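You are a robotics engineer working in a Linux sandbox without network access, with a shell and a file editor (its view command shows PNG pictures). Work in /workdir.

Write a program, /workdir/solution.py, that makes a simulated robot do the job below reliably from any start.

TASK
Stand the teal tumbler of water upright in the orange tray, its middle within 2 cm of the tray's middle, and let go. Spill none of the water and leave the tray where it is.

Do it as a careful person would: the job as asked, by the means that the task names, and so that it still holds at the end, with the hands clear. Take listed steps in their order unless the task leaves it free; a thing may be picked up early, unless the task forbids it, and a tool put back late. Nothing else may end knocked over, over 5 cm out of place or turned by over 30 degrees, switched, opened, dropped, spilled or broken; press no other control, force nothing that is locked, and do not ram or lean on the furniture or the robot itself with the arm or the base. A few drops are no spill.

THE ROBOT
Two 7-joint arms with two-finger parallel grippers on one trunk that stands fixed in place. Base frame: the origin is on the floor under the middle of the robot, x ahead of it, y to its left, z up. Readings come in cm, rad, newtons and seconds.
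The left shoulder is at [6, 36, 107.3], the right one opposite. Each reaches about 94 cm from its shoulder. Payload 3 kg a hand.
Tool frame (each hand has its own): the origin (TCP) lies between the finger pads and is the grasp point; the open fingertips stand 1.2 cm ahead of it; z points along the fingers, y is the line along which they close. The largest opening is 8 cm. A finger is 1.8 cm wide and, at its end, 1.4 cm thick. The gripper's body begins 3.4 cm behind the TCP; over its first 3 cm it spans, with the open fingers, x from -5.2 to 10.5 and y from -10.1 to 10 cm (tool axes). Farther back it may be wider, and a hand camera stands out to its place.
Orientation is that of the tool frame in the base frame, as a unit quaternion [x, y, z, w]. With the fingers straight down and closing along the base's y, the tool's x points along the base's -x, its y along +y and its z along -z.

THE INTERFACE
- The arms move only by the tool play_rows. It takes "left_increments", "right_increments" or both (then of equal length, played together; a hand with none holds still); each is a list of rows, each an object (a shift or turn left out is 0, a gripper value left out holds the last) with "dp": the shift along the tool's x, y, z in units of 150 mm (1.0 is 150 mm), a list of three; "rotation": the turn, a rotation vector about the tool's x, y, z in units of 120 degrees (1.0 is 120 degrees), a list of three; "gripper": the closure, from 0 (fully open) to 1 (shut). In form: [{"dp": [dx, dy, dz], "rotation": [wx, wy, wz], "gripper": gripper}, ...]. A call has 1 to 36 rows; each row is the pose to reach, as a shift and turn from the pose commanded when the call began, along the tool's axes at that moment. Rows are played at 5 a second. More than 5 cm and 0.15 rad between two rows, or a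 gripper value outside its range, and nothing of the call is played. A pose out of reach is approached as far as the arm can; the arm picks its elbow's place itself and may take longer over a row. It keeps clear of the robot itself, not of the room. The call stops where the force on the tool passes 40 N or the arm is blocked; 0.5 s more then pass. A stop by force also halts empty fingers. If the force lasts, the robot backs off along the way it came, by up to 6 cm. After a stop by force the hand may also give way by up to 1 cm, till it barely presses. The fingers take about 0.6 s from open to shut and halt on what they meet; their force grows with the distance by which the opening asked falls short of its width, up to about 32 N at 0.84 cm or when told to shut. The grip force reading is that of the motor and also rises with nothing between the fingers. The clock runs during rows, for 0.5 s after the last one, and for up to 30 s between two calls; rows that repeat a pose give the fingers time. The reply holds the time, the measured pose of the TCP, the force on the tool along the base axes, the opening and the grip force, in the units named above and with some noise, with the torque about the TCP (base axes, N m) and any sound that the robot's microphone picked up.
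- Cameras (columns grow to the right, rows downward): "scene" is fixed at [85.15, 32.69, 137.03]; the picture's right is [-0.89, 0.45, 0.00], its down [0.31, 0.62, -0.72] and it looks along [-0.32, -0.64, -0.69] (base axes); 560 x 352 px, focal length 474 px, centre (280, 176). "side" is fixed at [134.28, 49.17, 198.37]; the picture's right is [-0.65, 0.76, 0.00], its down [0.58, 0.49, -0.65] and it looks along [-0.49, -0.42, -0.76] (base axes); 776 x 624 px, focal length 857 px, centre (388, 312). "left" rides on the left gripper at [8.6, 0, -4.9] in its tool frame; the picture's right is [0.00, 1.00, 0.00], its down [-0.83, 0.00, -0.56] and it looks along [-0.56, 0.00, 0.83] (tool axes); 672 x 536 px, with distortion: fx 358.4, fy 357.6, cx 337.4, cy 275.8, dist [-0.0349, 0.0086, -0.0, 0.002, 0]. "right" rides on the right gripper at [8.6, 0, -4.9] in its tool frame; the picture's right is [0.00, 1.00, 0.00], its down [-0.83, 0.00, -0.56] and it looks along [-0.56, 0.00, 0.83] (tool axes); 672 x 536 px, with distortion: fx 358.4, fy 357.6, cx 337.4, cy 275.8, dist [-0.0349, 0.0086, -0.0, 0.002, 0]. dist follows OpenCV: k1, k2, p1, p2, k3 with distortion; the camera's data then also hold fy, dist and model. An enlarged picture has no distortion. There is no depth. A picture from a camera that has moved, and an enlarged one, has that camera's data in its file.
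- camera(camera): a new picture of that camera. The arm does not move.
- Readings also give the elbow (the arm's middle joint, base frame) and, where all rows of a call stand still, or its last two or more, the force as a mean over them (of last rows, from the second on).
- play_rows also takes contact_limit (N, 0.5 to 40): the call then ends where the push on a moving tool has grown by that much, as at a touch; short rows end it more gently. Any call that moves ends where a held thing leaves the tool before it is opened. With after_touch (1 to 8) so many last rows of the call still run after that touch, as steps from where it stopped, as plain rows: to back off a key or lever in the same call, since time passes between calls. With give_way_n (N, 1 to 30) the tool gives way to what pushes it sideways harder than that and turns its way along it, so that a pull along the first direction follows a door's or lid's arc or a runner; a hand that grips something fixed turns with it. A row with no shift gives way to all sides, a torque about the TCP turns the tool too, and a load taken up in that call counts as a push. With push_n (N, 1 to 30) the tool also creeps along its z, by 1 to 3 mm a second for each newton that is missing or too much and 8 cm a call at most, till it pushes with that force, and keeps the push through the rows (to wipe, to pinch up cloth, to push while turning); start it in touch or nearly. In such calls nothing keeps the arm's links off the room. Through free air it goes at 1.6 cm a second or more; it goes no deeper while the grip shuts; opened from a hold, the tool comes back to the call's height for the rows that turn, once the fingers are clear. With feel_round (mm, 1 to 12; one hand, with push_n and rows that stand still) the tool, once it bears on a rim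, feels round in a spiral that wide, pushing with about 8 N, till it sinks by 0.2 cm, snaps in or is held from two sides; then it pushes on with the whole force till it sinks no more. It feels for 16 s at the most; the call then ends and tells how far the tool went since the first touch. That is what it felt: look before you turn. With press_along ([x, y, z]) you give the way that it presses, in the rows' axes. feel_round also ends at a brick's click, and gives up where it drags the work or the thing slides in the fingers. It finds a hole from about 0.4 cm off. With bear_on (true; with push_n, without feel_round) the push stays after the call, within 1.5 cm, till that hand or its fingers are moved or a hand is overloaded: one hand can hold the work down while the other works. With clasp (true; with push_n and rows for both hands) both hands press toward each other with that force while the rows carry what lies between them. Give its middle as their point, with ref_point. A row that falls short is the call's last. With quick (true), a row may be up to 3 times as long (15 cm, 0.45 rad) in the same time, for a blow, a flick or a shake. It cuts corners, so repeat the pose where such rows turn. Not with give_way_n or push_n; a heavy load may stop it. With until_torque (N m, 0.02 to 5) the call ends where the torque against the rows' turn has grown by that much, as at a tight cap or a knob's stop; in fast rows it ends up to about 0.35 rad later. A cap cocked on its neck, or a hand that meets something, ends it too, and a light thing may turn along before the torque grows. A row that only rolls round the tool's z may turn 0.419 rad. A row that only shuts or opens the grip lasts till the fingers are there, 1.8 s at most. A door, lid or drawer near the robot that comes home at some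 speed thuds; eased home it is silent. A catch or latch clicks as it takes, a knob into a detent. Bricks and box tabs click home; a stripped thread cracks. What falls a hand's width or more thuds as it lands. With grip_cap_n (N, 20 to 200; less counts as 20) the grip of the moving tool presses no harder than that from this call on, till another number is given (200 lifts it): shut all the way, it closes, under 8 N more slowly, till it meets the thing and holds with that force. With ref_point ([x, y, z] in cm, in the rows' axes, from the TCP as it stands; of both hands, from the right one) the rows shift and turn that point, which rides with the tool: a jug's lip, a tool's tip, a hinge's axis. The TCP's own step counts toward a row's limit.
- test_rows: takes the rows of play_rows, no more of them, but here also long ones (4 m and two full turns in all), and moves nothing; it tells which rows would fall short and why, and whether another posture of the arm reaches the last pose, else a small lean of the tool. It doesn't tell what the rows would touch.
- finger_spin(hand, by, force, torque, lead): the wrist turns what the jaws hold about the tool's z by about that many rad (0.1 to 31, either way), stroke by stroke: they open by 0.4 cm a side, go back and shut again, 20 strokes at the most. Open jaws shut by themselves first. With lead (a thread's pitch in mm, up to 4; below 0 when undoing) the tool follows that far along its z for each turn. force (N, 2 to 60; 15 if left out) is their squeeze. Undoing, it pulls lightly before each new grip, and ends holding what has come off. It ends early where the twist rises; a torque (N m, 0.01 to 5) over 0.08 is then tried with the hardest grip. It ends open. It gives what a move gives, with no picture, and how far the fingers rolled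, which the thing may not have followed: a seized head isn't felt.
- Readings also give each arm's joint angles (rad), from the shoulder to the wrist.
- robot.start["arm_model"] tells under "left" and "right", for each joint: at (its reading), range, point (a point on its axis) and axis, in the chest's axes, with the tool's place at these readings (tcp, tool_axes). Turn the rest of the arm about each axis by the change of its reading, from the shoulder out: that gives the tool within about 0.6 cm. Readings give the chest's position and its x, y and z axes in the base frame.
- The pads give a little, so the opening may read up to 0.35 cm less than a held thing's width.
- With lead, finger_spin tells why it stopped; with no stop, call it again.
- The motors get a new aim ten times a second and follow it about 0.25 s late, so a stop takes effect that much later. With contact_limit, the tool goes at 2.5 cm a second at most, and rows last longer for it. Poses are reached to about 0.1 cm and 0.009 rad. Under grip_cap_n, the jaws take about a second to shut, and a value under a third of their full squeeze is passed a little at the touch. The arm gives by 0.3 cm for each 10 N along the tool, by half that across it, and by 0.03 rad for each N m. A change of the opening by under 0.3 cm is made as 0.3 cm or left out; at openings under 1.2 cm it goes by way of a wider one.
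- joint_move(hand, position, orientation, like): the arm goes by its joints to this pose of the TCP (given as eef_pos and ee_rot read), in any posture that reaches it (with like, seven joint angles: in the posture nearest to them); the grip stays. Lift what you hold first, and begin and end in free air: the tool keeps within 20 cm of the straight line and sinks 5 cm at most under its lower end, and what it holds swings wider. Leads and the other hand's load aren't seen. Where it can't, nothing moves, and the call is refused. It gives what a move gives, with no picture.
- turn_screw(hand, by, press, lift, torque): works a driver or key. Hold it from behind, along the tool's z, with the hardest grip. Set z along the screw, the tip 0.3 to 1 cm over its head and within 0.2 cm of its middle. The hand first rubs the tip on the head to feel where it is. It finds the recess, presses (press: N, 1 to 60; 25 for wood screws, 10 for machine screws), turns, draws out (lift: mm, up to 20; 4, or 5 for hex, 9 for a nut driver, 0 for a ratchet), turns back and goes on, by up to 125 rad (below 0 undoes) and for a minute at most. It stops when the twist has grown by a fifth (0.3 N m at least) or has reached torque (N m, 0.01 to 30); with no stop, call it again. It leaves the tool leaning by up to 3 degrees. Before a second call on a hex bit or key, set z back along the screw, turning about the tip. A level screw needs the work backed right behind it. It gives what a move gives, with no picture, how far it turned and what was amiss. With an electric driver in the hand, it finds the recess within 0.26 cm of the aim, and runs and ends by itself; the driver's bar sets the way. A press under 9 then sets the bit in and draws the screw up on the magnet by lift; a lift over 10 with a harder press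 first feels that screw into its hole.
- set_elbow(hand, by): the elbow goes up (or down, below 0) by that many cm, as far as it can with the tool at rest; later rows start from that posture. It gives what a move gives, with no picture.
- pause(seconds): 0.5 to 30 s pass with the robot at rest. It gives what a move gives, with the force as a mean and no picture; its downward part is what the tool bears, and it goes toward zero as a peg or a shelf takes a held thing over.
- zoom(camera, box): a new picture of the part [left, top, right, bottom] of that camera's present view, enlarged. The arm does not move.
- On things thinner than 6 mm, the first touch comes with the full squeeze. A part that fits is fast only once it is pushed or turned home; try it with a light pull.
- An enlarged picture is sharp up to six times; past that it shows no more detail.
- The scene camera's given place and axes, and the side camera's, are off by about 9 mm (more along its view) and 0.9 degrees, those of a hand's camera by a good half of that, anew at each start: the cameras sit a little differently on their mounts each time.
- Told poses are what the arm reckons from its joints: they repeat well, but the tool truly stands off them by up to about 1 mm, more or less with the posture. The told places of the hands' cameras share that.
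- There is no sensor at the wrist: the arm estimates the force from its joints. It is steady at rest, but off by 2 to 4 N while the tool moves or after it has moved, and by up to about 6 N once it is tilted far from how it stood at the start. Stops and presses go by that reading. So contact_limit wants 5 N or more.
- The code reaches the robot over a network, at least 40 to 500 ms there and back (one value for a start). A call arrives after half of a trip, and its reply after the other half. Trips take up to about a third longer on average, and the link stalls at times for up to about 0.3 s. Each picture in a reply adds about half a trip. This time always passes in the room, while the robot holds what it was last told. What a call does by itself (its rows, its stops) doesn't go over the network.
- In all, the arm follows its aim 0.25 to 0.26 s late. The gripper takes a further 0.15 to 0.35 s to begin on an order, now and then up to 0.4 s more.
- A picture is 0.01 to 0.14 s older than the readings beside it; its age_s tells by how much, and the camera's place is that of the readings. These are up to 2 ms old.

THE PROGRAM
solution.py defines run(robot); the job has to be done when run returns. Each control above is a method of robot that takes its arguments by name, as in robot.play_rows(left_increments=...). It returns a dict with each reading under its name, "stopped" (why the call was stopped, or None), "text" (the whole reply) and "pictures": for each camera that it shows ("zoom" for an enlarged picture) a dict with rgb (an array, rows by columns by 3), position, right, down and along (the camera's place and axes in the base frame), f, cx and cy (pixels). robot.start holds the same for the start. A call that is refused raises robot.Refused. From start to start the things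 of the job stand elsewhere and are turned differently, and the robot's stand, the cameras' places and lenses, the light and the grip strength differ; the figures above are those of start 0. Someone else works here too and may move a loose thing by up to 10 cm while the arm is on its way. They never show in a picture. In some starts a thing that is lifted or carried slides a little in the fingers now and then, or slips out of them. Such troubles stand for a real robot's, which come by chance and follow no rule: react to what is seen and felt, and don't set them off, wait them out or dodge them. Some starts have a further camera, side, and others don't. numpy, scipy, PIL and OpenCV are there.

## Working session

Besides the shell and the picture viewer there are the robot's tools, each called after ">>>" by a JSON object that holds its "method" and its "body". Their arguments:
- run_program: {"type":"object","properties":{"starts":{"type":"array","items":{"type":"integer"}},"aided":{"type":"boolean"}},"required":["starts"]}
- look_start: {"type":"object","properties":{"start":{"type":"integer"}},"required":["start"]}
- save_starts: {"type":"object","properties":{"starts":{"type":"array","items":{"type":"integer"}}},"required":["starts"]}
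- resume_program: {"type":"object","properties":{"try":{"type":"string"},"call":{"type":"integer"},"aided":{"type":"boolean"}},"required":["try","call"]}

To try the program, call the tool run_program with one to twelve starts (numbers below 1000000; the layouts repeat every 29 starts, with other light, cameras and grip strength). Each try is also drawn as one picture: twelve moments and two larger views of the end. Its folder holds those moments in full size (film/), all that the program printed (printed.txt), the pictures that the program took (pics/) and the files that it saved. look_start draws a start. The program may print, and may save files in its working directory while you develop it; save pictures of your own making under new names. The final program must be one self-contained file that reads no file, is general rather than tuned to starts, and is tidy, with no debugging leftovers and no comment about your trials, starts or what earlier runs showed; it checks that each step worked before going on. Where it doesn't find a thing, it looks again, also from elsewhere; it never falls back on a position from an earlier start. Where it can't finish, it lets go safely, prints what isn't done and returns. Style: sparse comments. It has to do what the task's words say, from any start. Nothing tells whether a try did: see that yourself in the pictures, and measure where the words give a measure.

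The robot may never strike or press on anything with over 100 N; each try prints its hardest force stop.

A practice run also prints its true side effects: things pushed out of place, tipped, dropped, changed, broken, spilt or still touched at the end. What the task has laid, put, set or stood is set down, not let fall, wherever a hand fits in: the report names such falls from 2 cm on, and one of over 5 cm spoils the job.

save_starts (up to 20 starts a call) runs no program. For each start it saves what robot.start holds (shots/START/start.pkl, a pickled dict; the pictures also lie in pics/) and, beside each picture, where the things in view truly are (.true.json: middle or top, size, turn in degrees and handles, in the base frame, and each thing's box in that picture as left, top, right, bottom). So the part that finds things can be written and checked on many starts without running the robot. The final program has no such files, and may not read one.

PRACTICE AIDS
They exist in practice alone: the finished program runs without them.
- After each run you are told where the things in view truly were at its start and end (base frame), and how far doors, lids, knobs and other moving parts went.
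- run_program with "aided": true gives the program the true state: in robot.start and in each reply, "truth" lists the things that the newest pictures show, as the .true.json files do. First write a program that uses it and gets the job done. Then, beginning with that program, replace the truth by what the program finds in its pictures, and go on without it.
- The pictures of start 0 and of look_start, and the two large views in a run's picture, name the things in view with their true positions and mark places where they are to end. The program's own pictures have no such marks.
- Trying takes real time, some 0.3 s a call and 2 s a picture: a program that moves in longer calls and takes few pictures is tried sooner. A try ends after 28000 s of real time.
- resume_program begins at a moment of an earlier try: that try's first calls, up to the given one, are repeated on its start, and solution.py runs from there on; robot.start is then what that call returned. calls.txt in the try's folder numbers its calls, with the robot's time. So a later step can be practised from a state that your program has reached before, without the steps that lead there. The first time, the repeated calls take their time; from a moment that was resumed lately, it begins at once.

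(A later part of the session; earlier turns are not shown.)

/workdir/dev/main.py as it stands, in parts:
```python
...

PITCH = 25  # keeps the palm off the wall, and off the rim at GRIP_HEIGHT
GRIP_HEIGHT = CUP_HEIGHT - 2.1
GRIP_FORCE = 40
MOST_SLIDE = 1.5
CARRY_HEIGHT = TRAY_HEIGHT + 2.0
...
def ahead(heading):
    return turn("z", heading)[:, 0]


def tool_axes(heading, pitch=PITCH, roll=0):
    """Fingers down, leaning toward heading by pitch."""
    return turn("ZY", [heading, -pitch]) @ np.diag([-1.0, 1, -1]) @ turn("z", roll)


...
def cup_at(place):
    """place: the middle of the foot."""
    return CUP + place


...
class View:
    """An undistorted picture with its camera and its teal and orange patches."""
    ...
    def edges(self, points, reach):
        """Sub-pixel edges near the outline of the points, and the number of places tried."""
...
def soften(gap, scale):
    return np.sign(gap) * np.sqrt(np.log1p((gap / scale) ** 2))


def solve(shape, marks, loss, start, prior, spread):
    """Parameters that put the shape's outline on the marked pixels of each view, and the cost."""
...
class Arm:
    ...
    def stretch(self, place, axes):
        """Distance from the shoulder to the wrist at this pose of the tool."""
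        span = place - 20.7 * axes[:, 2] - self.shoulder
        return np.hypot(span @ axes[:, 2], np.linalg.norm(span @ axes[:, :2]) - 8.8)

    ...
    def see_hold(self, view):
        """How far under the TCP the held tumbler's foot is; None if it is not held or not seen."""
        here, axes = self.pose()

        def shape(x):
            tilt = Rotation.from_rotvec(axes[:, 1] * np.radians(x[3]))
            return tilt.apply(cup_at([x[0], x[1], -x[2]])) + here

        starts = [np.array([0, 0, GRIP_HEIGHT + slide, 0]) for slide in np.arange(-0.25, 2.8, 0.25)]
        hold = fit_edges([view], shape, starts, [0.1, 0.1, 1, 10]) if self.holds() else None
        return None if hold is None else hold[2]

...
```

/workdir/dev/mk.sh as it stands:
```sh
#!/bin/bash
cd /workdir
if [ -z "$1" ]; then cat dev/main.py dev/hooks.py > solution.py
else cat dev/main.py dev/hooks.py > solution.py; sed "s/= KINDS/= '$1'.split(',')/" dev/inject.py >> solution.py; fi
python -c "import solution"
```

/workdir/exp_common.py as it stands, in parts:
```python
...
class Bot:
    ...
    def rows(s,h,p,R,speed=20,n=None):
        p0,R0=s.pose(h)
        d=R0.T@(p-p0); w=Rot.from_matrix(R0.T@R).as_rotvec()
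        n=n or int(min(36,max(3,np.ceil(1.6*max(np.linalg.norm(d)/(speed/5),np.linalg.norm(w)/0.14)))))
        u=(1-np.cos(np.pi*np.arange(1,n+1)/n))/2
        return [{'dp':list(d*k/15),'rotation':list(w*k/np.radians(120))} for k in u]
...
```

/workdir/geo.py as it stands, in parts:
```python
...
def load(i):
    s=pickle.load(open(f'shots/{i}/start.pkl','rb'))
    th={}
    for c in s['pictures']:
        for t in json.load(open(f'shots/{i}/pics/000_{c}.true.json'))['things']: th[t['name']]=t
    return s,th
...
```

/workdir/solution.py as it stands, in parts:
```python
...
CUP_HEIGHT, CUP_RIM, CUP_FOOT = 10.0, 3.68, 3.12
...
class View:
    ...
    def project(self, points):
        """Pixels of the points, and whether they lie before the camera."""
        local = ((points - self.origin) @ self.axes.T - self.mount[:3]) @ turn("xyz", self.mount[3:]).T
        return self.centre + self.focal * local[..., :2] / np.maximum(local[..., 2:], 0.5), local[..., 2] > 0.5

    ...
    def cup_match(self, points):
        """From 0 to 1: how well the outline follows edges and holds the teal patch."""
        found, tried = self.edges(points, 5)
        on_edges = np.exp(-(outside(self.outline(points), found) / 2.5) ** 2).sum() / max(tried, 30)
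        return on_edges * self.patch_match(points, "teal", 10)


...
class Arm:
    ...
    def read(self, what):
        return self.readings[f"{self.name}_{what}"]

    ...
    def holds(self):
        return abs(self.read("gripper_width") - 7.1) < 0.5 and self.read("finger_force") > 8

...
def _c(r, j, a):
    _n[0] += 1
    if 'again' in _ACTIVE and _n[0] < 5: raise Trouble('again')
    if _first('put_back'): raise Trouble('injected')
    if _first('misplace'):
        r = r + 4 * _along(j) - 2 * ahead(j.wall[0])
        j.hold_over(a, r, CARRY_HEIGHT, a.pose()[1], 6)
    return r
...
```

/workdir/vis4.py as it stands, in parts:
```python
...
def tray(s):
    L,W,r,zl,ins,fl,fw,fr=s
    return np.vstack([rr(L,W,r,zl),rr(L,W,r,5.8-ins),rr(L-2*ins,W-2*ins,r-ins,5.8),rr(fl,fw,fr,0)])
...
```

View /workdir/pics/slide26.png

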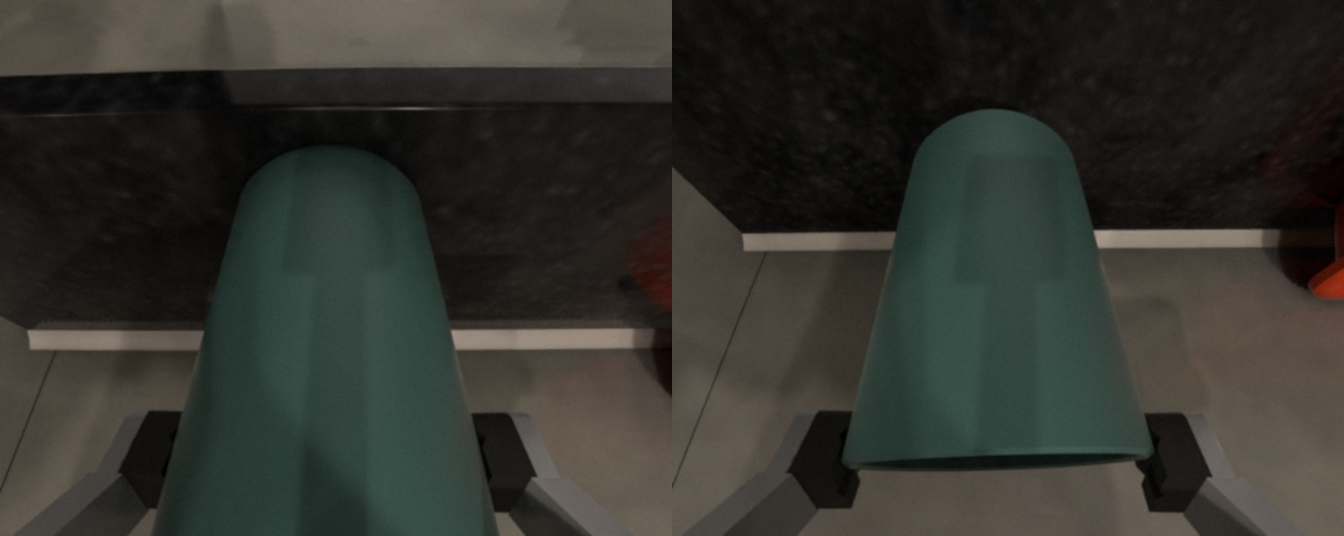

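```bash
cd /workdir; dev/mk.sh again; sed -i 's/^PITCH = 25/PITCH = 8/; s/^GRIP_HEIGHT = CUP_HEIGHT - 2.1/GRIP_HEIGHT = CUP_HEIGHT - 2.95/; s/_n\[0\] < 5/_n[0] < 7/; s/^MOST_SLIDE = 1.5/MOST_SLIDE = 2.5/; s/np.arange(-0.25, 2.8, 0.25)/np.arange(-0.25, 4.1, 0.25)/' solution.py; python - <<'E'
import json,glob,numpy as np,importlib.util,sys
sys.path.insert(0,'dev')
import main as M
class R: start={}
arms=[M.Arm(R,'left',1),M.Arm(R,'right',-1)]
for s in range(29):
    th={t['name']:t for j in glob.glob(f'shots/{s}/pics/*.true.json') for t in json.load(open(j))['things']}
    cup=np.array(th['teal tumbler']['centre'])-[0,0,5]; tray=np.array(th['tray']['top'])
    head=-45 if tray[0]>75 else 0
    wall=74.85 if head else 79.9
    room=lambda p: wall-p@M.ahead(head)
    out=[]
    for pitch,depth in ((25,2.1),(15,2.6),(8,2.95)):
        def best(arm,p):
            o=[99]
            for sw in range(-60,61,5):
                f,sd=np.abs(M.ahead(sw)[:2]); back=5.2*np.cos(np.radians(pitch))-4.4*np.sin(np.radians(pitch))
                b=max(back*f+1.8*sd,10*sd)
                if b+0.8<room(p): o.append(arm.stretch(p+(10-depth)*M.UP,M.tool_axes(head+sw,pitch)))
            return min(o)
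        out.append(min((round(max(best(a,cup),best(a,tray)),1),a.name[0]) for a in arms))
    print(s,head,cup[:2],tray[:2],f'room {room(cup):.1f} {room(tray):.1f}',[(float(a),b) for a,b in out])
E
```

```text
0 -45 [ 65.4 -31.3] [80.8 -9.7] room 6.5 10.9 [(65.4, 'r'), (67.5, 'r'), (69.4, 'r')]
1 -45 [ 64.1 -28.9] [80.8 -9.7] room 9.1 10.9 [(65.4, 'r'), (67.5, 'r'), (69.4, 'r')]
2 0 [75.5 13.4] [68.9 35.3] room 4.4 11.0 [(59.6, 'l'), (99.0, 'l'), (99.0, 'l')]
3 0 [77.8 -7.4] [73.9 30.3] room 2.1 6.0 [(99.0, 'l'), (99.0, 'l'), (99.0, 'l')]
4 0 [ 75.7 -13.4] [69.  30.2] room 4.2 10.9 [(71.7, 'l'), (99.0, 'l'), (99.0, 'l')]
5 0 [ 67.4 -14.5] [69.  30.2] room 12.5 10.9 [(65.7, 'l'), (67.8, 'l'), (69.7, 'l')]
6 0 [64.6  2.5] [63.9 40.3] room 15.3 16.0 [(54.3, 'l'), (56.3, 'l'), (58.1, 'l')]
7 -45 [ 58.1 -32.4] [83.1 -5.9] room 10.9 11.9 [(68.7, 'r'), (70.9, 'r'), (72.9, 'r')]
8 0 [77. -2.] [74.  30.2] room 2.9 5.9 [(99.0, 'l'), (99.0, 'l'), (99.0, 'l')]
9 0 [ 74.9 -11.9] [73.9 35.3] room 5.0 6.0 [(70.1, 'l'), (72.5, 'l'), (99.0, 'l')]
10 0 [81.   5.3] [73.9 30.3] room -1.1 6.0 [(99.0, 'l'), (99.0, 'l'), (99.0, 'l')]
11 0 [ 70.6 -12.6] [66.7 33.2] room 9.3 13.2 [(66.9, 'l'), (69.1, 'l'), (71.0, 'l')]
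12 0 [ 81.1 -14.7] [72.2 12. ] room -1.2 7.7 [(99.0, 'l'), (99.0, 'l'), (99.0, 'l')]
13 0 [75.3  4.9] [68.9 35.3] room 4.6 11.0 [(62.3, 'l'), (99.0, 'l'), (99.0, 'l')]
14 -45 [ 59.8 -28.2] [80.8 -9.7] room 12.6 10.9 [(65.4, 'r'), (67.5, 'r'), (69.4, 'r')]
15 0 [76.2 12.4] [69.  35.2] room 3.7 10.9 [(60.8, 'l'), (99.0, 'l'), (99.0, 'l')]
16 0 [71.3 -4.5] [67.  33.9] room 8.6 12.9 [(63.1, 'l'), (65.3, 'l'), (67.1, 'l')]
17 -45 [ 57.6 -32.5] [80.8 -9.7] room 11.1 10.9 [(65.4, 'r'), (67.5, 'r'), (69.4, 'r')]
18 0 [72.8  3.7] [69.  30.2] room 7.1 10.9 [(60.6, 'l'), (62.7, 'l'), (64.6, 'l')]
19 -45 [ 54.2 -36.8] [80.8 -9.7] room 10.5 10.9 [(65.4, 'r'), (67.5, 'r'), (69.4, 'r')]
20 -45 [ 61.2 -29.6] [80.9 -7.6] room 10.6 12.3 [(66.2, 'r'), (68.3, 'r'), (70.2, 'r')]
21 0 [77.2 -8. ] [73.8 31.6] room 2.7 6.1 [(99.0, 'l'), (99.0, 'l'), (99.0, 'l')]
22 0 [73.9  2.5] [68.9 40.3] room 6.0 11.0 [(62.1, 'l'), (64.2, 'l'), (66.1, 'l')]
23 -45 [ 66.  -26.4] [80.8 -9.7] room 9.5 10.9 [(65.4, 'r'), (67.5, 'r'), (69.4, 'r')]
24 0 [78.   2.9] [74.  35.2] room 1.9 5.9 [(99.0, 'l'), (99.0, 'l'), (99.0, 'l')]
25 0 [76.2 -1.9] [69.  35.2] room 3.7 10.9 [(66.6, 'l'), (99.0, 'l'), (99.0, 'l')]
26 -45 [ 56.5 -32.4] [80.8 -9.7] room 12.0 10.9 [(65.4, 'r'), (67.5, 'r'), (69.4, 'r')]
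27 0 [73.7 -9. ] [68.9 35.3] room 6.2 11.0 [(67.4, 'l'), (69.6, 'l'), (71.5, 'l')]
28 0 [70.  -1.8] [63.9 40.3] room 9.9 16.0 [(60.7, 'l'), (62.8, 'l'), (64.7, 'l')]
```

>>> {"method": "run_program", "body": {"starts": [19,26]}}

```text
start 19: the program ran to its end; ended at 774 s after 519 calls; force stops 0; side effects: spilled 16 ml or g; something was spilt; picture: runs/011_start19/film.png
truly, at the start (base frame, cm): teal tumbler middle [54.2, -36.8, 70.1], turned 76.0 degrees; tray top [80.8, -9.7, 65.5], turned -136.0 degrees; flush knob middle [69.8, -31.3, 104.4], slid to -0.0 (shut 0.0, open 0.8); orange tray middle [80.8, -9.7, 68.0], turned -136.0 degrees
truly, at the end (base frame, cm): teal tumbler middle [80.9, -9.7, 70.5], turned 97.0 degrees; tray top [80.8, -9.7, 65.5], turned -136.0 degrees; orange tray middle [80.8, -9.7, 68.0], turned -136.0 degrees; flush knob middle [69.8, -31.3, 104.4], slid to -0.0 (shut 0.0, open 0.8); hand spray lever middle [82.5, 0.7, 47.3], turned to -0.0 degrees (shut 0.0, open 8.0); angle valve knob middle [75.7, -0.4, 45.9], turned to 0.0 degrees (shut 0.0, open 90.0); chrome hand spray middle [80.5, 2.6, 45.1], turned -135.0 degrees
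truly, parts that move: flush knob slides from 0 (shut) to 8 (open) mm: -0 at the start, -0 to -0 on the way, -0 at the end; toilet seat turns from 0 (shut) to 96 (open) degrees: -0 at the start, -0 to -0 on the way, -0 at the end; toilet lid turns from 0 (shut) to 98 (open) degrees: -0 at the start, -0 to -0 on the way, -0 at the end; hand spray lever turns from 0 (shut) to 8 (open) degrees: -0 at the start, -0 to -0 on the way, -0 at the end; angle valve knob turns from 0 (shut) to 90 (open) degrees: 0 at the start, 0 to 0 on the way, 0 at the end
Setback: again
Setback: the right hand did not get there (stopped in row 11 (right hand): the held thing left the tool; the commanded pose is now the measured one)
Setback: again
Setback: again
Setback: again
Setback: the right hand did not get there (stopped in row 8 (right hand): the held thing left the tool; the commanded pose is now the measured one)
Setback: the right hand did not get there (stopped in row 7 (right hand): the held thing left the tool; the commanded pose is now the measured one)
Setback: the right hand did not get there (stopped in row 8 (right hand): the held thing left the tool; the commanded pose is now the measured one)
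Setback: again
Setback: again
Done: the tumbler stands in the middle of the tray.

start 26: the program ran to its end; ended at 833 s after 537 calls; force stops 0; side effects: spilled 6 ml or g; tray was pushed out of place; something was spilt; picture: runs/011_start26/film.png
truly, at the start (base frame, cm): teal tumbler middle [56.5, -32.4, 70.1], turned -96.0 degrees; tray top [80.8, -9.7, 65.5], turned -136.0 degrees; flush knob middle [69.8, -31.3, 104.4], slid to -0.0 (shut 0.0, open 0.8); washer inlet knob middle [28.1, -68.4, 100.0], turned to 0.0 degrees (shut 0.0, open 90.0); orange tray middle [80.8, -9.7, 68.0], turned -136.0 degrees
truly, at the end (base frame, cm): teal tumbler middle [57.2, -34.2, 70.5], turned -93.0 degrees; tray top [62.5, -27.7, 65.5], turned -137.0 degrees; orange tray middle [62.5, -27.7, 68.0], turned -137.0 degrees; flush knob middle [69.8, -31.3, 104.4], slid to -0.0 (shut 0.0, open 0.8)
truly, parts that move: flush knob slides from 0 (shut) to 8 (open) mm: -0 at the start, -0 to -0 on the way, -0 at the end; washer inlet knob turns from 0 (shut) to 90 (open) degrees: 0 at the start, 0 to 0 on the way, 0 at the end; toilet lid turns from 0 (shut) to 98 (open) degrees: -0 at the start, -0 to -0 on the way, -0 at the end; toilet seat turns from 0 (shut) to 96 (open) degrees: -0 at the start, -0 to -0 on the way, -0 at the end; hand spray lever turns from 0 (shut) to 8 (open) degrees: -0 at the start, -0 to -0 on the way, -0 at the end; angle valve knob turns from 0 (shut) to 90 (open) degrees: 0 at the start, 0 to 0 on the way, 0 at the end
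Setback: again
Setback: again
Setback: again
Setback: the right hand did not get there (stopped in row 9 (right hand): the held thing left the tool; the commanded pose is now the measured one)
Setback: the tray is out of reach
Setback: the tumbler has moved
Setback: the tumbler has moved
Setback: the tumbler has moved
Setback: the tumbler has moved
Setback: the tumbler has moved
Setback: the tumbler has moved
Setback: the tumbler has moved
Setback: the tumbler has moved
Setback: the tumbler has moved
Setback: the tumbler has moved
Setback: the tumbler has moved
Not done: the tumbler is not known to stand in the middle of the tray; no attempt is left
```

```bash
cd /workdir; grep -n -v -e measure_cup -e see_hold runs/011_start26/trace.txt | awk '/left the tool/{f=1} f' | head -48 | cut -c1-190; grep -e ' lift ' runs/011_start19/trace.txt | cut -c1-60
```

```text
103:   call 191 stopped: stopped in row 9 (right hand): the held thing left the tool; the commanded pose is now the
104:[191] lift TROUBLE the right hand did not get there (stopped in row 9 (right hand): the held thing left the tool; the commanded pose is now the measured one)
105:[194] recover [ 55.55 -31.65  80.06]
106:[200] survey cup [ 56.33 -34.17  65.24] tray [81.15 -9.35 64.84 48.04] wall [-45.3  75. ]
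107:[200] plan right [81.15 -9.35 65.24] [  0.  -45.3] [  5.34 -25.3 ]
108:[212] update_tray True [80.85 -9.54 65.13 46.03]
109:[212] inspect right cup [ 56.41 -34.21  65.13] room 11.1 tray [80.85 -9.54 65.13 46.03] wall [-44.8   75.24] mount [ 0.24 -0.38  0.33  0.53  0.21  0.2 ]
110:[212] plan right [80.85 -9.54 65.53] [  0.  -44.8] [  3.57 -39.8 ]
115:   hold [-0.16  0.1   6.82 -0.71]
117:[227] grasp [ 56.37 -34.24  65.13]
118:   hold [-0.04  0.11  7.95  4.45]
120:[231] lift slide 1.13
121:[231] plan right [80.85 -9.54 65.53] [  0.  -44.8] [  3.57 -39.8 ]
122:   hold [-0.11  0.08  8.04 -3.1 ]
124:[234] update_tray True [86.52 -3.99 65.15 45.01]
125:[234] plan None None 
126:[234] carry TROUBLE the tray is out of reach
127:   hold [-0.11  0.08  8.03 -2.8 ]
129:   hold None
131:   call 242 stopped: stopped in row 7 (right hand): the force on the tool changed by as much as was asked; the 
132:[242] set_down TROUBLE the right hand did not get there (stopped in row 7 (right hand): the force on the tool changed by as much as was asked; the commanded pose now lies on the row's li
133:   call 243 stopped: stopped in row 6 (right hand): the force on the tool changed by as much as was asked; the 
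134:[243] touch_down height over level 4.28
135:[245] recover [ 55.29 -33.21  80.12]
136:[251] survey cup [ 57.54 -34.56  65.38] tray [ 62.19 -27.51  65.42  42.45] wall [-44.8   75.24]
137:[251] plan right [ 62.19 -27.51  65.82] [  0.  -44.8] [  0.  -44.8]
139:[263] update_tray True [ 62.53 -27.69  65.23  42.74]
140:[263] inspect right cup [ 57.22 -34.2   65.62] room 10.2 tray [ 62.53 -27.69  65.23  42.74] wall [-44.8   74.88] mount [ 0.26 -0.25  0.43  0.34  0.19  0.21]
141:[263] plan right [ 62.53 -27.69  65.63] [  0.  -44.8] [  0.  -44.8]
144:[269] grasp TROUBLE the tumbler has moved
145:[271] recover [ 51.89 -28.96  80.6 ]
146:[277] survey cup [ 57.58 -34.52  65.36] tray [ 62.48 -27.72  65.28  42.76] wall [-44.8   74.88]
147:[277] plan right [ 62.48 -27.72  65.68] [  0.  -44.8] [  0.  -44.8]
149:[289] update_tray True [ 62.57 -27.75  65.34  42.68]
150:[289] inspect right cup [ 57.2  -34.17  65.73] room 10.1 tray [ 62.57 -27.75  65.34  42.68] wall [-44.8  74.8] mount [ 0.31 -0.    0.35 -0.13  0.31  0.1 ]
151:[289] plan right [ 62.57 -27.75  65.74] [  0.  -44.8] [  0.  -44.8]
154:[295] grasp TROUBLE the tumbler has moved
155:[297] recover [ 51.83 -28.88  80.7 ]
156:[303] survey cup [ 57.7  -34.69  65.37] tray [ 62.49 -27.83  65.28  42.77] wall [-44.8  74.8]
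157:[303] plan right [ 62.49 -27.83  65.68] [  0.  -44.8] [  0.  -44.8]
159:[315] update_tray True [ 62.54 -27.74  65.26  42.69]
160:[315] inspect right cup [ 57.17 -34.21  65.65] room 10.1 tray [ 62.54 -27.74  65.26  42.69] wall [-44.8   74.78] mount [ 0.3  -0.02  0.39 -0.19  0.41  0.07]
161:[315] plan right [ 62.54 -27.74  65.66] [  0.  -44.8] [  0.  -44.8]
164:[321] grasp TROUBLE the tumbler has moved
165:[323] recover [ 51.86 -28.94  80.62]
166:[329] survey cup [ 57.55 -34.57  65.38] tray [ 62.47 -27.88  65.22  42.73] wall [-44.8   74.78]
167:[329] plan right [ 62.47 -27.88  65.62] [  0.  -44.8] [  0.  -44.8]
169:[341] update_tray True [ 62.5  -27.77  65.31  42.69]
[32] lift slide 0.04
[85] lift slide 0.04
[125] lift slide 0.09
[181] lift slide 0.07
[234] lift slide 0.09
[288] lift TROUBLE the right hand did not get there (stopped
[325] lift TROUBLE the right hand did not get there (stopped
[362] lift TROUBLE the right hand did not get there (stopped
[401] lift slide 0.02
[454] lift slide 0.03
[507] lift slide 0.03
```

View /workdir/runs/011_start26/film.png

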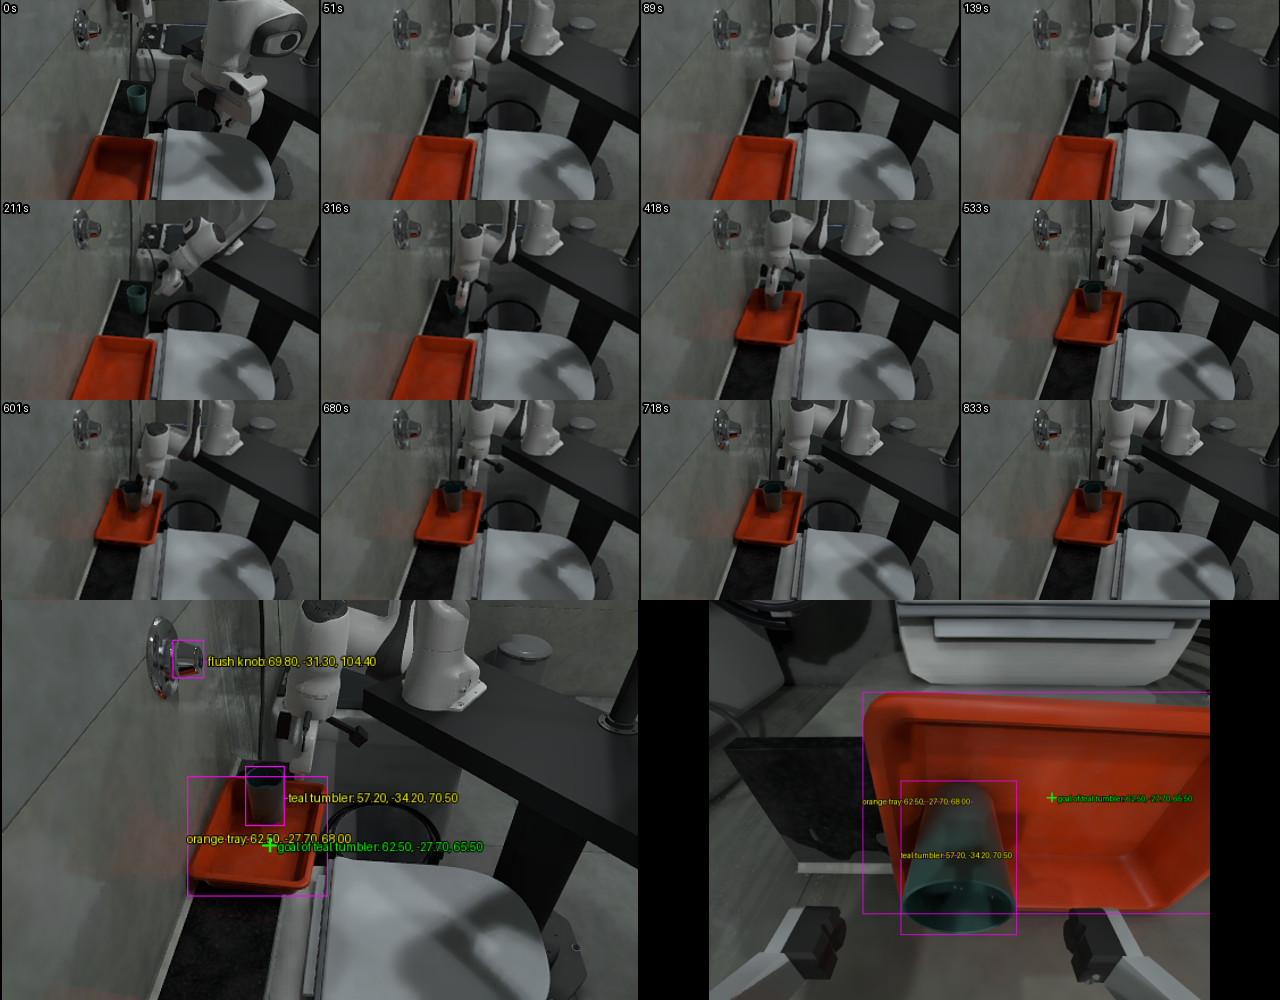

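```bash
cd /workdir; cat > dev/t_hold.py <<'E'
import pickle,sys,numpy as np,cv2,importlib.util,re
from scipy.spatial.transform import Rotation
run=sys.argv[1]; calls=list(map(int,sys.argv[2:]))
src=open(f'runs/{run}/solution.py').read().split('import pickle as _pk')[0]
M={}; exec(src,M)
st,log=pickle.load(open(f'runs/{run}/log.pkl','rb'))
tr=open(f'runs/{run}/trace.txt').read()
ims=[]
for c in calls:
    n,k,rep=log[c-1]; hand=k['camera']; prev=log[c-2][2]
    mount=np.array([m for i,m in re.findall(r'\[(\d+)\] inspect .*mount \[(.*?)\]',tr) if int(i)<c][-1].split(),float)
    here,axes=np.array(prev[hand+'_eef_pos']),Rotation.from_quat(prev[hand+'_ee_rot']).as_matrix()
    v=M['View'](rep['pictures'][hand],(here,axes),mount)
    def shape(x): return Rotation.from_rotvec(axes[:,1]*np.radians(x[3])).apply(M['cup_at']([x[0],x[1],-x[2]]))+here
    h=M['fit_edges']([v],shape,[np.array([0,0,M['GRIP_HEIGHT']+s,0]) for s in np.arange(-.25,4.1,.25)],[.1,.1,1,10])
    im=np.ascontiguousarray((v.rgb*1.6).clip(0,255).astype(np.uint8))
    print(c,here,prev[hand+'_gripper_width'],prev[hand+'_wrist_force'],h,None if h is None else v.cup_match(shape(h)))
    if h is not None:
        for p in v.project(shape(h))[0]: cv2.circle(im,tuple(int(a) for a in p),1,(255,255,0),-1)
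    ims.append(im)
while len(ims)%2: ims.append(ims[0]*0)
cv2.imwrite('pics/hold.png',np.vstack([np.hstack(ims[i:i+2]) for i in range(0,len(ims),2)])[...,::-1])
E
python dev/t_hold.py 011_start26 227 230 234 238; sed -n 226,243p runs/011_start26/calls.txt | tr '\n' ';'
```

```text
227 [ 56.35 -34.28  72.17] 6.9 [2.1, 1.0, -0.6] [-0.15739483  0.10556623  6.82762903 -0.70120949] 0.9807367815973542
230 [ 56.42 -34.19  80.01] 7.13 [1.0, -0.3, -0.6] [0.03446516 0.11019031 9.8740131  0.75713082] 0.5613907382592177
234 [80.82 -9.55 81.55] 7.16 [0.1, 1.2, -1.0] [-0.05142253  0.05580503  8.36507138 -2.22273316] 0.6123858783055903
238 [80.82 -9.54 81.19] 7.16 [0.9, 0.8, -1.6] [0.05472459 0.11794895 8.11153624 5.06459541] 0.554316199688275
226 381.9 s pause;227 382.2 s camera;228 386.4 s play_rows;229 387.7 s pause;230 387.9 s camera;231 390.6 s play_rows;232 396.1 s play_rows;233 397.3 s pause;234 397.6 s camera;235 400.4 s pause;236 401.8 s play_rows;237 403.0 s pause;238 403.4 s camera;239 410.1 s play_rows;240 411.3 s pause;241 411.6 s camera;242 416.1 s play_rows;243 418.2 s play_rows;
```

View /workdir/pics/hold.png

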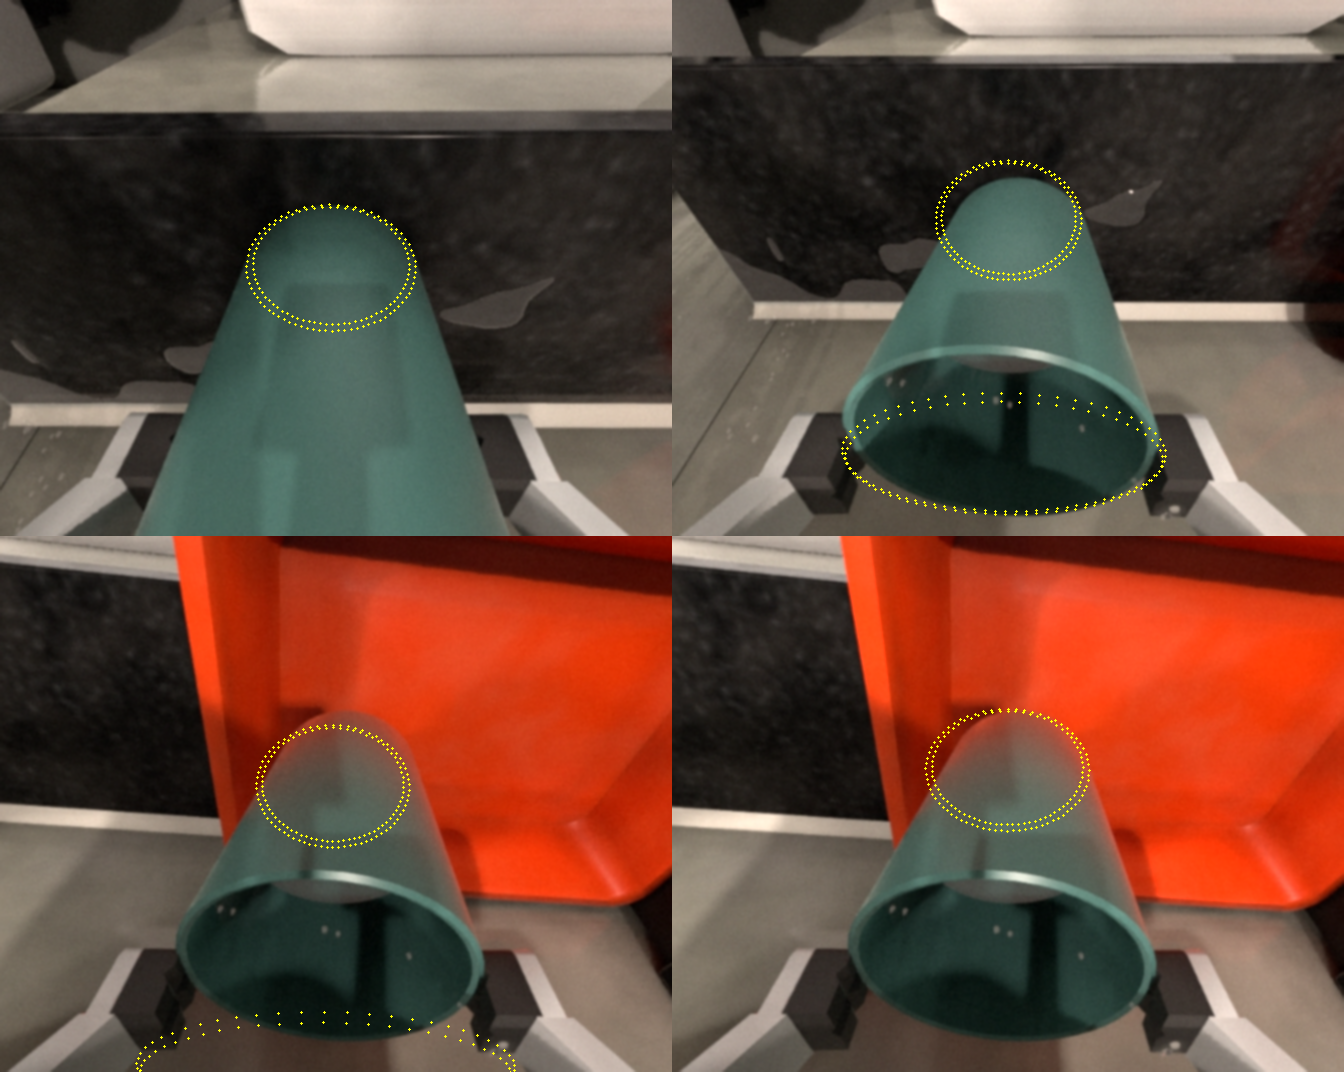

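```bash
cd /workdir; cat > dev/t_holds.py <<'E'
"""collect every held-cup picture of the logged runs into one pickle"""
import pickle,sys,glob,numpy as np,re,os
from scipy.spatial.transform import Rotation
out=[]
for d in sorted(glob.glob('runs/00[6-9]_*')+glob.glob('runs/01*')):
    if not os.path.exists(d+'/log.pkl'): continue
    st,log=pickle.load(open(d+'/log.pkl','rb')); tr=open(d+'/trace.txt').read()
    g=10-float(re.search(r'GRIP_HEIGHT = CUP_HEIGHT - ([\d.]+)',open(d+'/solution.py').read()).group(1))
    first=True
    for c,(n,k,rep) in enumerate(log,1):
        if n!='camera' or k['camera'] not in('left','right'): continue
        hand=k['camera']; prev=log[c-2][2]
        if hand+'_gripper_width' not in prev: continue
        if not(abs(prev[hand+'_gripper_width']-7.1)<.5 and prev[hand+'_finger_force']>8): first=True; continue
        mount=np.array([m for i,m in re.findall(r'\[(\d+)\] inspect '+hand+r' .*mount \[(.*?)\]',tr) if int(i)<c][-1].split(),float)
        out.append(dict(run=d[5:],call=c,first=first,g=g,mount=mount,pic=rep['pictures'][hand],w=prev[hand+'_gripper_width'],
            here=np.array(prev[hand+'_eef_pos']),axes=Rotation.from_quat(prev[hand+'_ee_rot']).as_matrix()))
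        first=False
pickle.dump(out,open('dev/holds.pkl','wb')); print(len(out))
E
python dev/t_holds.py; nproc; python dev/t_hold.py 010_start26 31 34; ls runs/004_start20 runs/004_start25 runs/005_start6
```

```text
369
2
31 [ 56.41 -32.37  73.26] 7.03 [1.1, 0.4, -1.6] [-0.03722858  0.03523135  7.73432442 -0.59341316] 0.9256247067052272
34 [ 56.45 -32.43  81.04] 7.16 [1.5, -0.9, -1.9] [ 0.09378821 -0.1314405   8.99411301  3.8071901 ] 0.6138539023546122
runs/004_start20:
calls.txt
film
film.png
log.pkl
pics
printed.txt
solution.py

runs/004_start25:
calls.txt
film
film.png
log.pkl
pics
printed.txt
solution.py

runs/005_start6:
calls.txt
film
film.png
pics
printed.txt
solution.py
```

View /workdir/pics/hold.png

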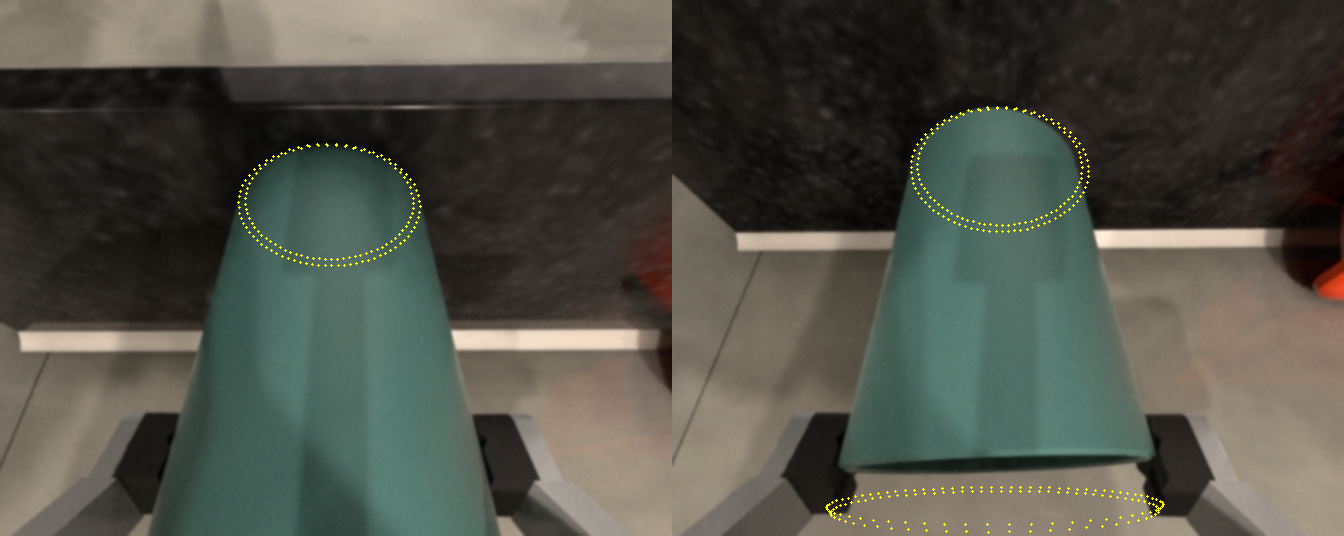

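```bash
cd /workdir; cat > dev/t_h2.py <<'E'
import pickle,sys,time,numpy as np,cv2
sys.path.insert(0,'dev'); import main as M
from scipy.spatial.transform import Rotation
from multiprocessing import Pool
np.set_printoptions(precision=2,suppress=True)
H=pickle.load(open('dev/holds.pkl','rb'))
def one(h):
    v=M.View(h['pic'],(h['here'],h['axes']),h['mount'])
    def shape(x): return Rotation.from_rotvec(np.radians([x[3],x[4],0])).apply(M.cup_at([x[0],x[1],-x[2]]))+h['here']
    t=time.process_time(); res=[]
    for s in np.arange(0,4.3,.3):
        x=st=np.array([0,0,h['g']+s,0,0])
        for reach in (12,6,3):
            marks=[(v,v.edges(shape(x),reach)[0])]
            x=M.solve(shape,marks,lambda gap:.5*M.soften(gap,reach/6),x,st,np.array([.15,.15,1,5,5]))[0]
        res.append((v.cup_match(shape(x)),x))
    return res,time.process_time()-t
if __name__=='__main__':
    R=Pool(2).map(one,H); pickle.dump(R,open('dev/h2.pkl','wb'))
    seat=None; rows=[]
    for h,(res,t) in zip(H,R):
        m,x=max(res,key=lambda r:r[0])
        if h['first']: seat=x
        rows.append((m,res[0][0],x[2]-seat[2],x[2]-h['g'],np.hypot(x[3],x[4])))
        if m<.8 or abs(x[2]-seat[2])>.3 or res[0][0]<m-.05: print(h['run'],h['call'],f'{m:.2f} first {res[0][0]:.2f} slide {x[2]-seat[2]:.2f}',x)
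    print(np.percentile(rows,[0,1,5,50,95,99,100],axis=0),np.mean([t for _,t in R]))
E
OMP_NUM_THREADS=1 python dev/t_h2.py
```

```text
007_start11 33 0.87 first 0.87 slide 0.30 [-0.1   0.01  8.13 -0.2  -2.04]
009_start4 126 0.56 first 0.44 slide 0.13 [ 0.05 -0.01  7.97  1.93  6.27]
009_start4 132 0.64 first 0.64 slide -0.38 [0.07 0.03 7.46 1.93 2.83]
010_start26 34 0.92 first 0.48 slide 2.08 [ 0.18 -0.2   9.81 -1.21  1.2 ]
011_start26 230 0.65 first 0.33 slide 3.40 [ 0.02  0.09 10.22  0.24 -0.96]
011_start26 234 0.95 first 0.54 slide 3.66 [-0.37  0.2  10.48 -1.25 -7.39]
011_start26 238 0.94 first 0.45 slide 3.66 [-0.36  0.2  10.48 -1.26 -7.39]
011_start26 241 0.94 first 0.41 slide 3.67 [-0.33  0.22 10.49 -2.15 -6.95]
[[ 0.56  0.33 -0.38 -0.45  0.06]
 [ 0.8   0.47 -0.09 -0.4   0.1 ]
 [ 0.89  0.88 -0.02 -0.35  0.2 ]
 [ 0.94  0.94  0.02 -0.13  0.61]
 [ 0.97  0.97  0.1   0.02  1.37]
 [ 0.99  0.99  2.5   2.31  4.46]
 [ 0.99  0.99  3.67  3.44  7.5 ]] 0.9862707552439025
```

```bash
cd /workdir; sed -n 141,144p runs/011_start26/trace.txt | cut -c1-140; python - <<'E'
import pickle,numpy as np
H=pickle.load(open('dev/holds.pkl','rb'));R=pickle.load(open('dev/h2.pkl','rb'))
m=sorted((round(max(r[0] for r in res),2),h['run'],h['call'],h['first']) for h,(res,t) in zip(H,R))
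print([(float(a),b,c,d) for a,b,c,d in m[:12]])
import re,glob
v=[float(x) for f in glob.glob('runs/0*/trace.txt') for x in re.findall(r'np.float64\(([\d.]+)\)\)',open(f).read())]
print(len(v),np.percentile(v,[0,1,5,25,50]))
E
```

```text
[263] plan right [ 62.53 -27.69  65.63] [  0.  -44.8] [  0.  -44.8]
[266] measure_cup (array([ 0.01, -0.03,  0.  ]), np.float64(0.93))
[269] measure_cup None
[269] grasp TROUBLE the tumbler has moved
[(0.56, '009_start4', 126, False), (0.64, '009_start4', 132, False), (0.65, '011_start26', 230, False), (0.8, '009_start19', 187, False), (0.8, '009_start19', 254, True), (0.81, '008_start19', 32, False), (0.83, '009_start4', 129, False), (0.84, '010_start26', 330, False), (0.86, '008_start35', 32, False), (0.86, '009_start19', 139, True), (0.87, '007_start11', 33, False), (0.87, '008_start26', 77, False)]
416 [0.62   0.6915 0.73   0.8    0.88  ]
```

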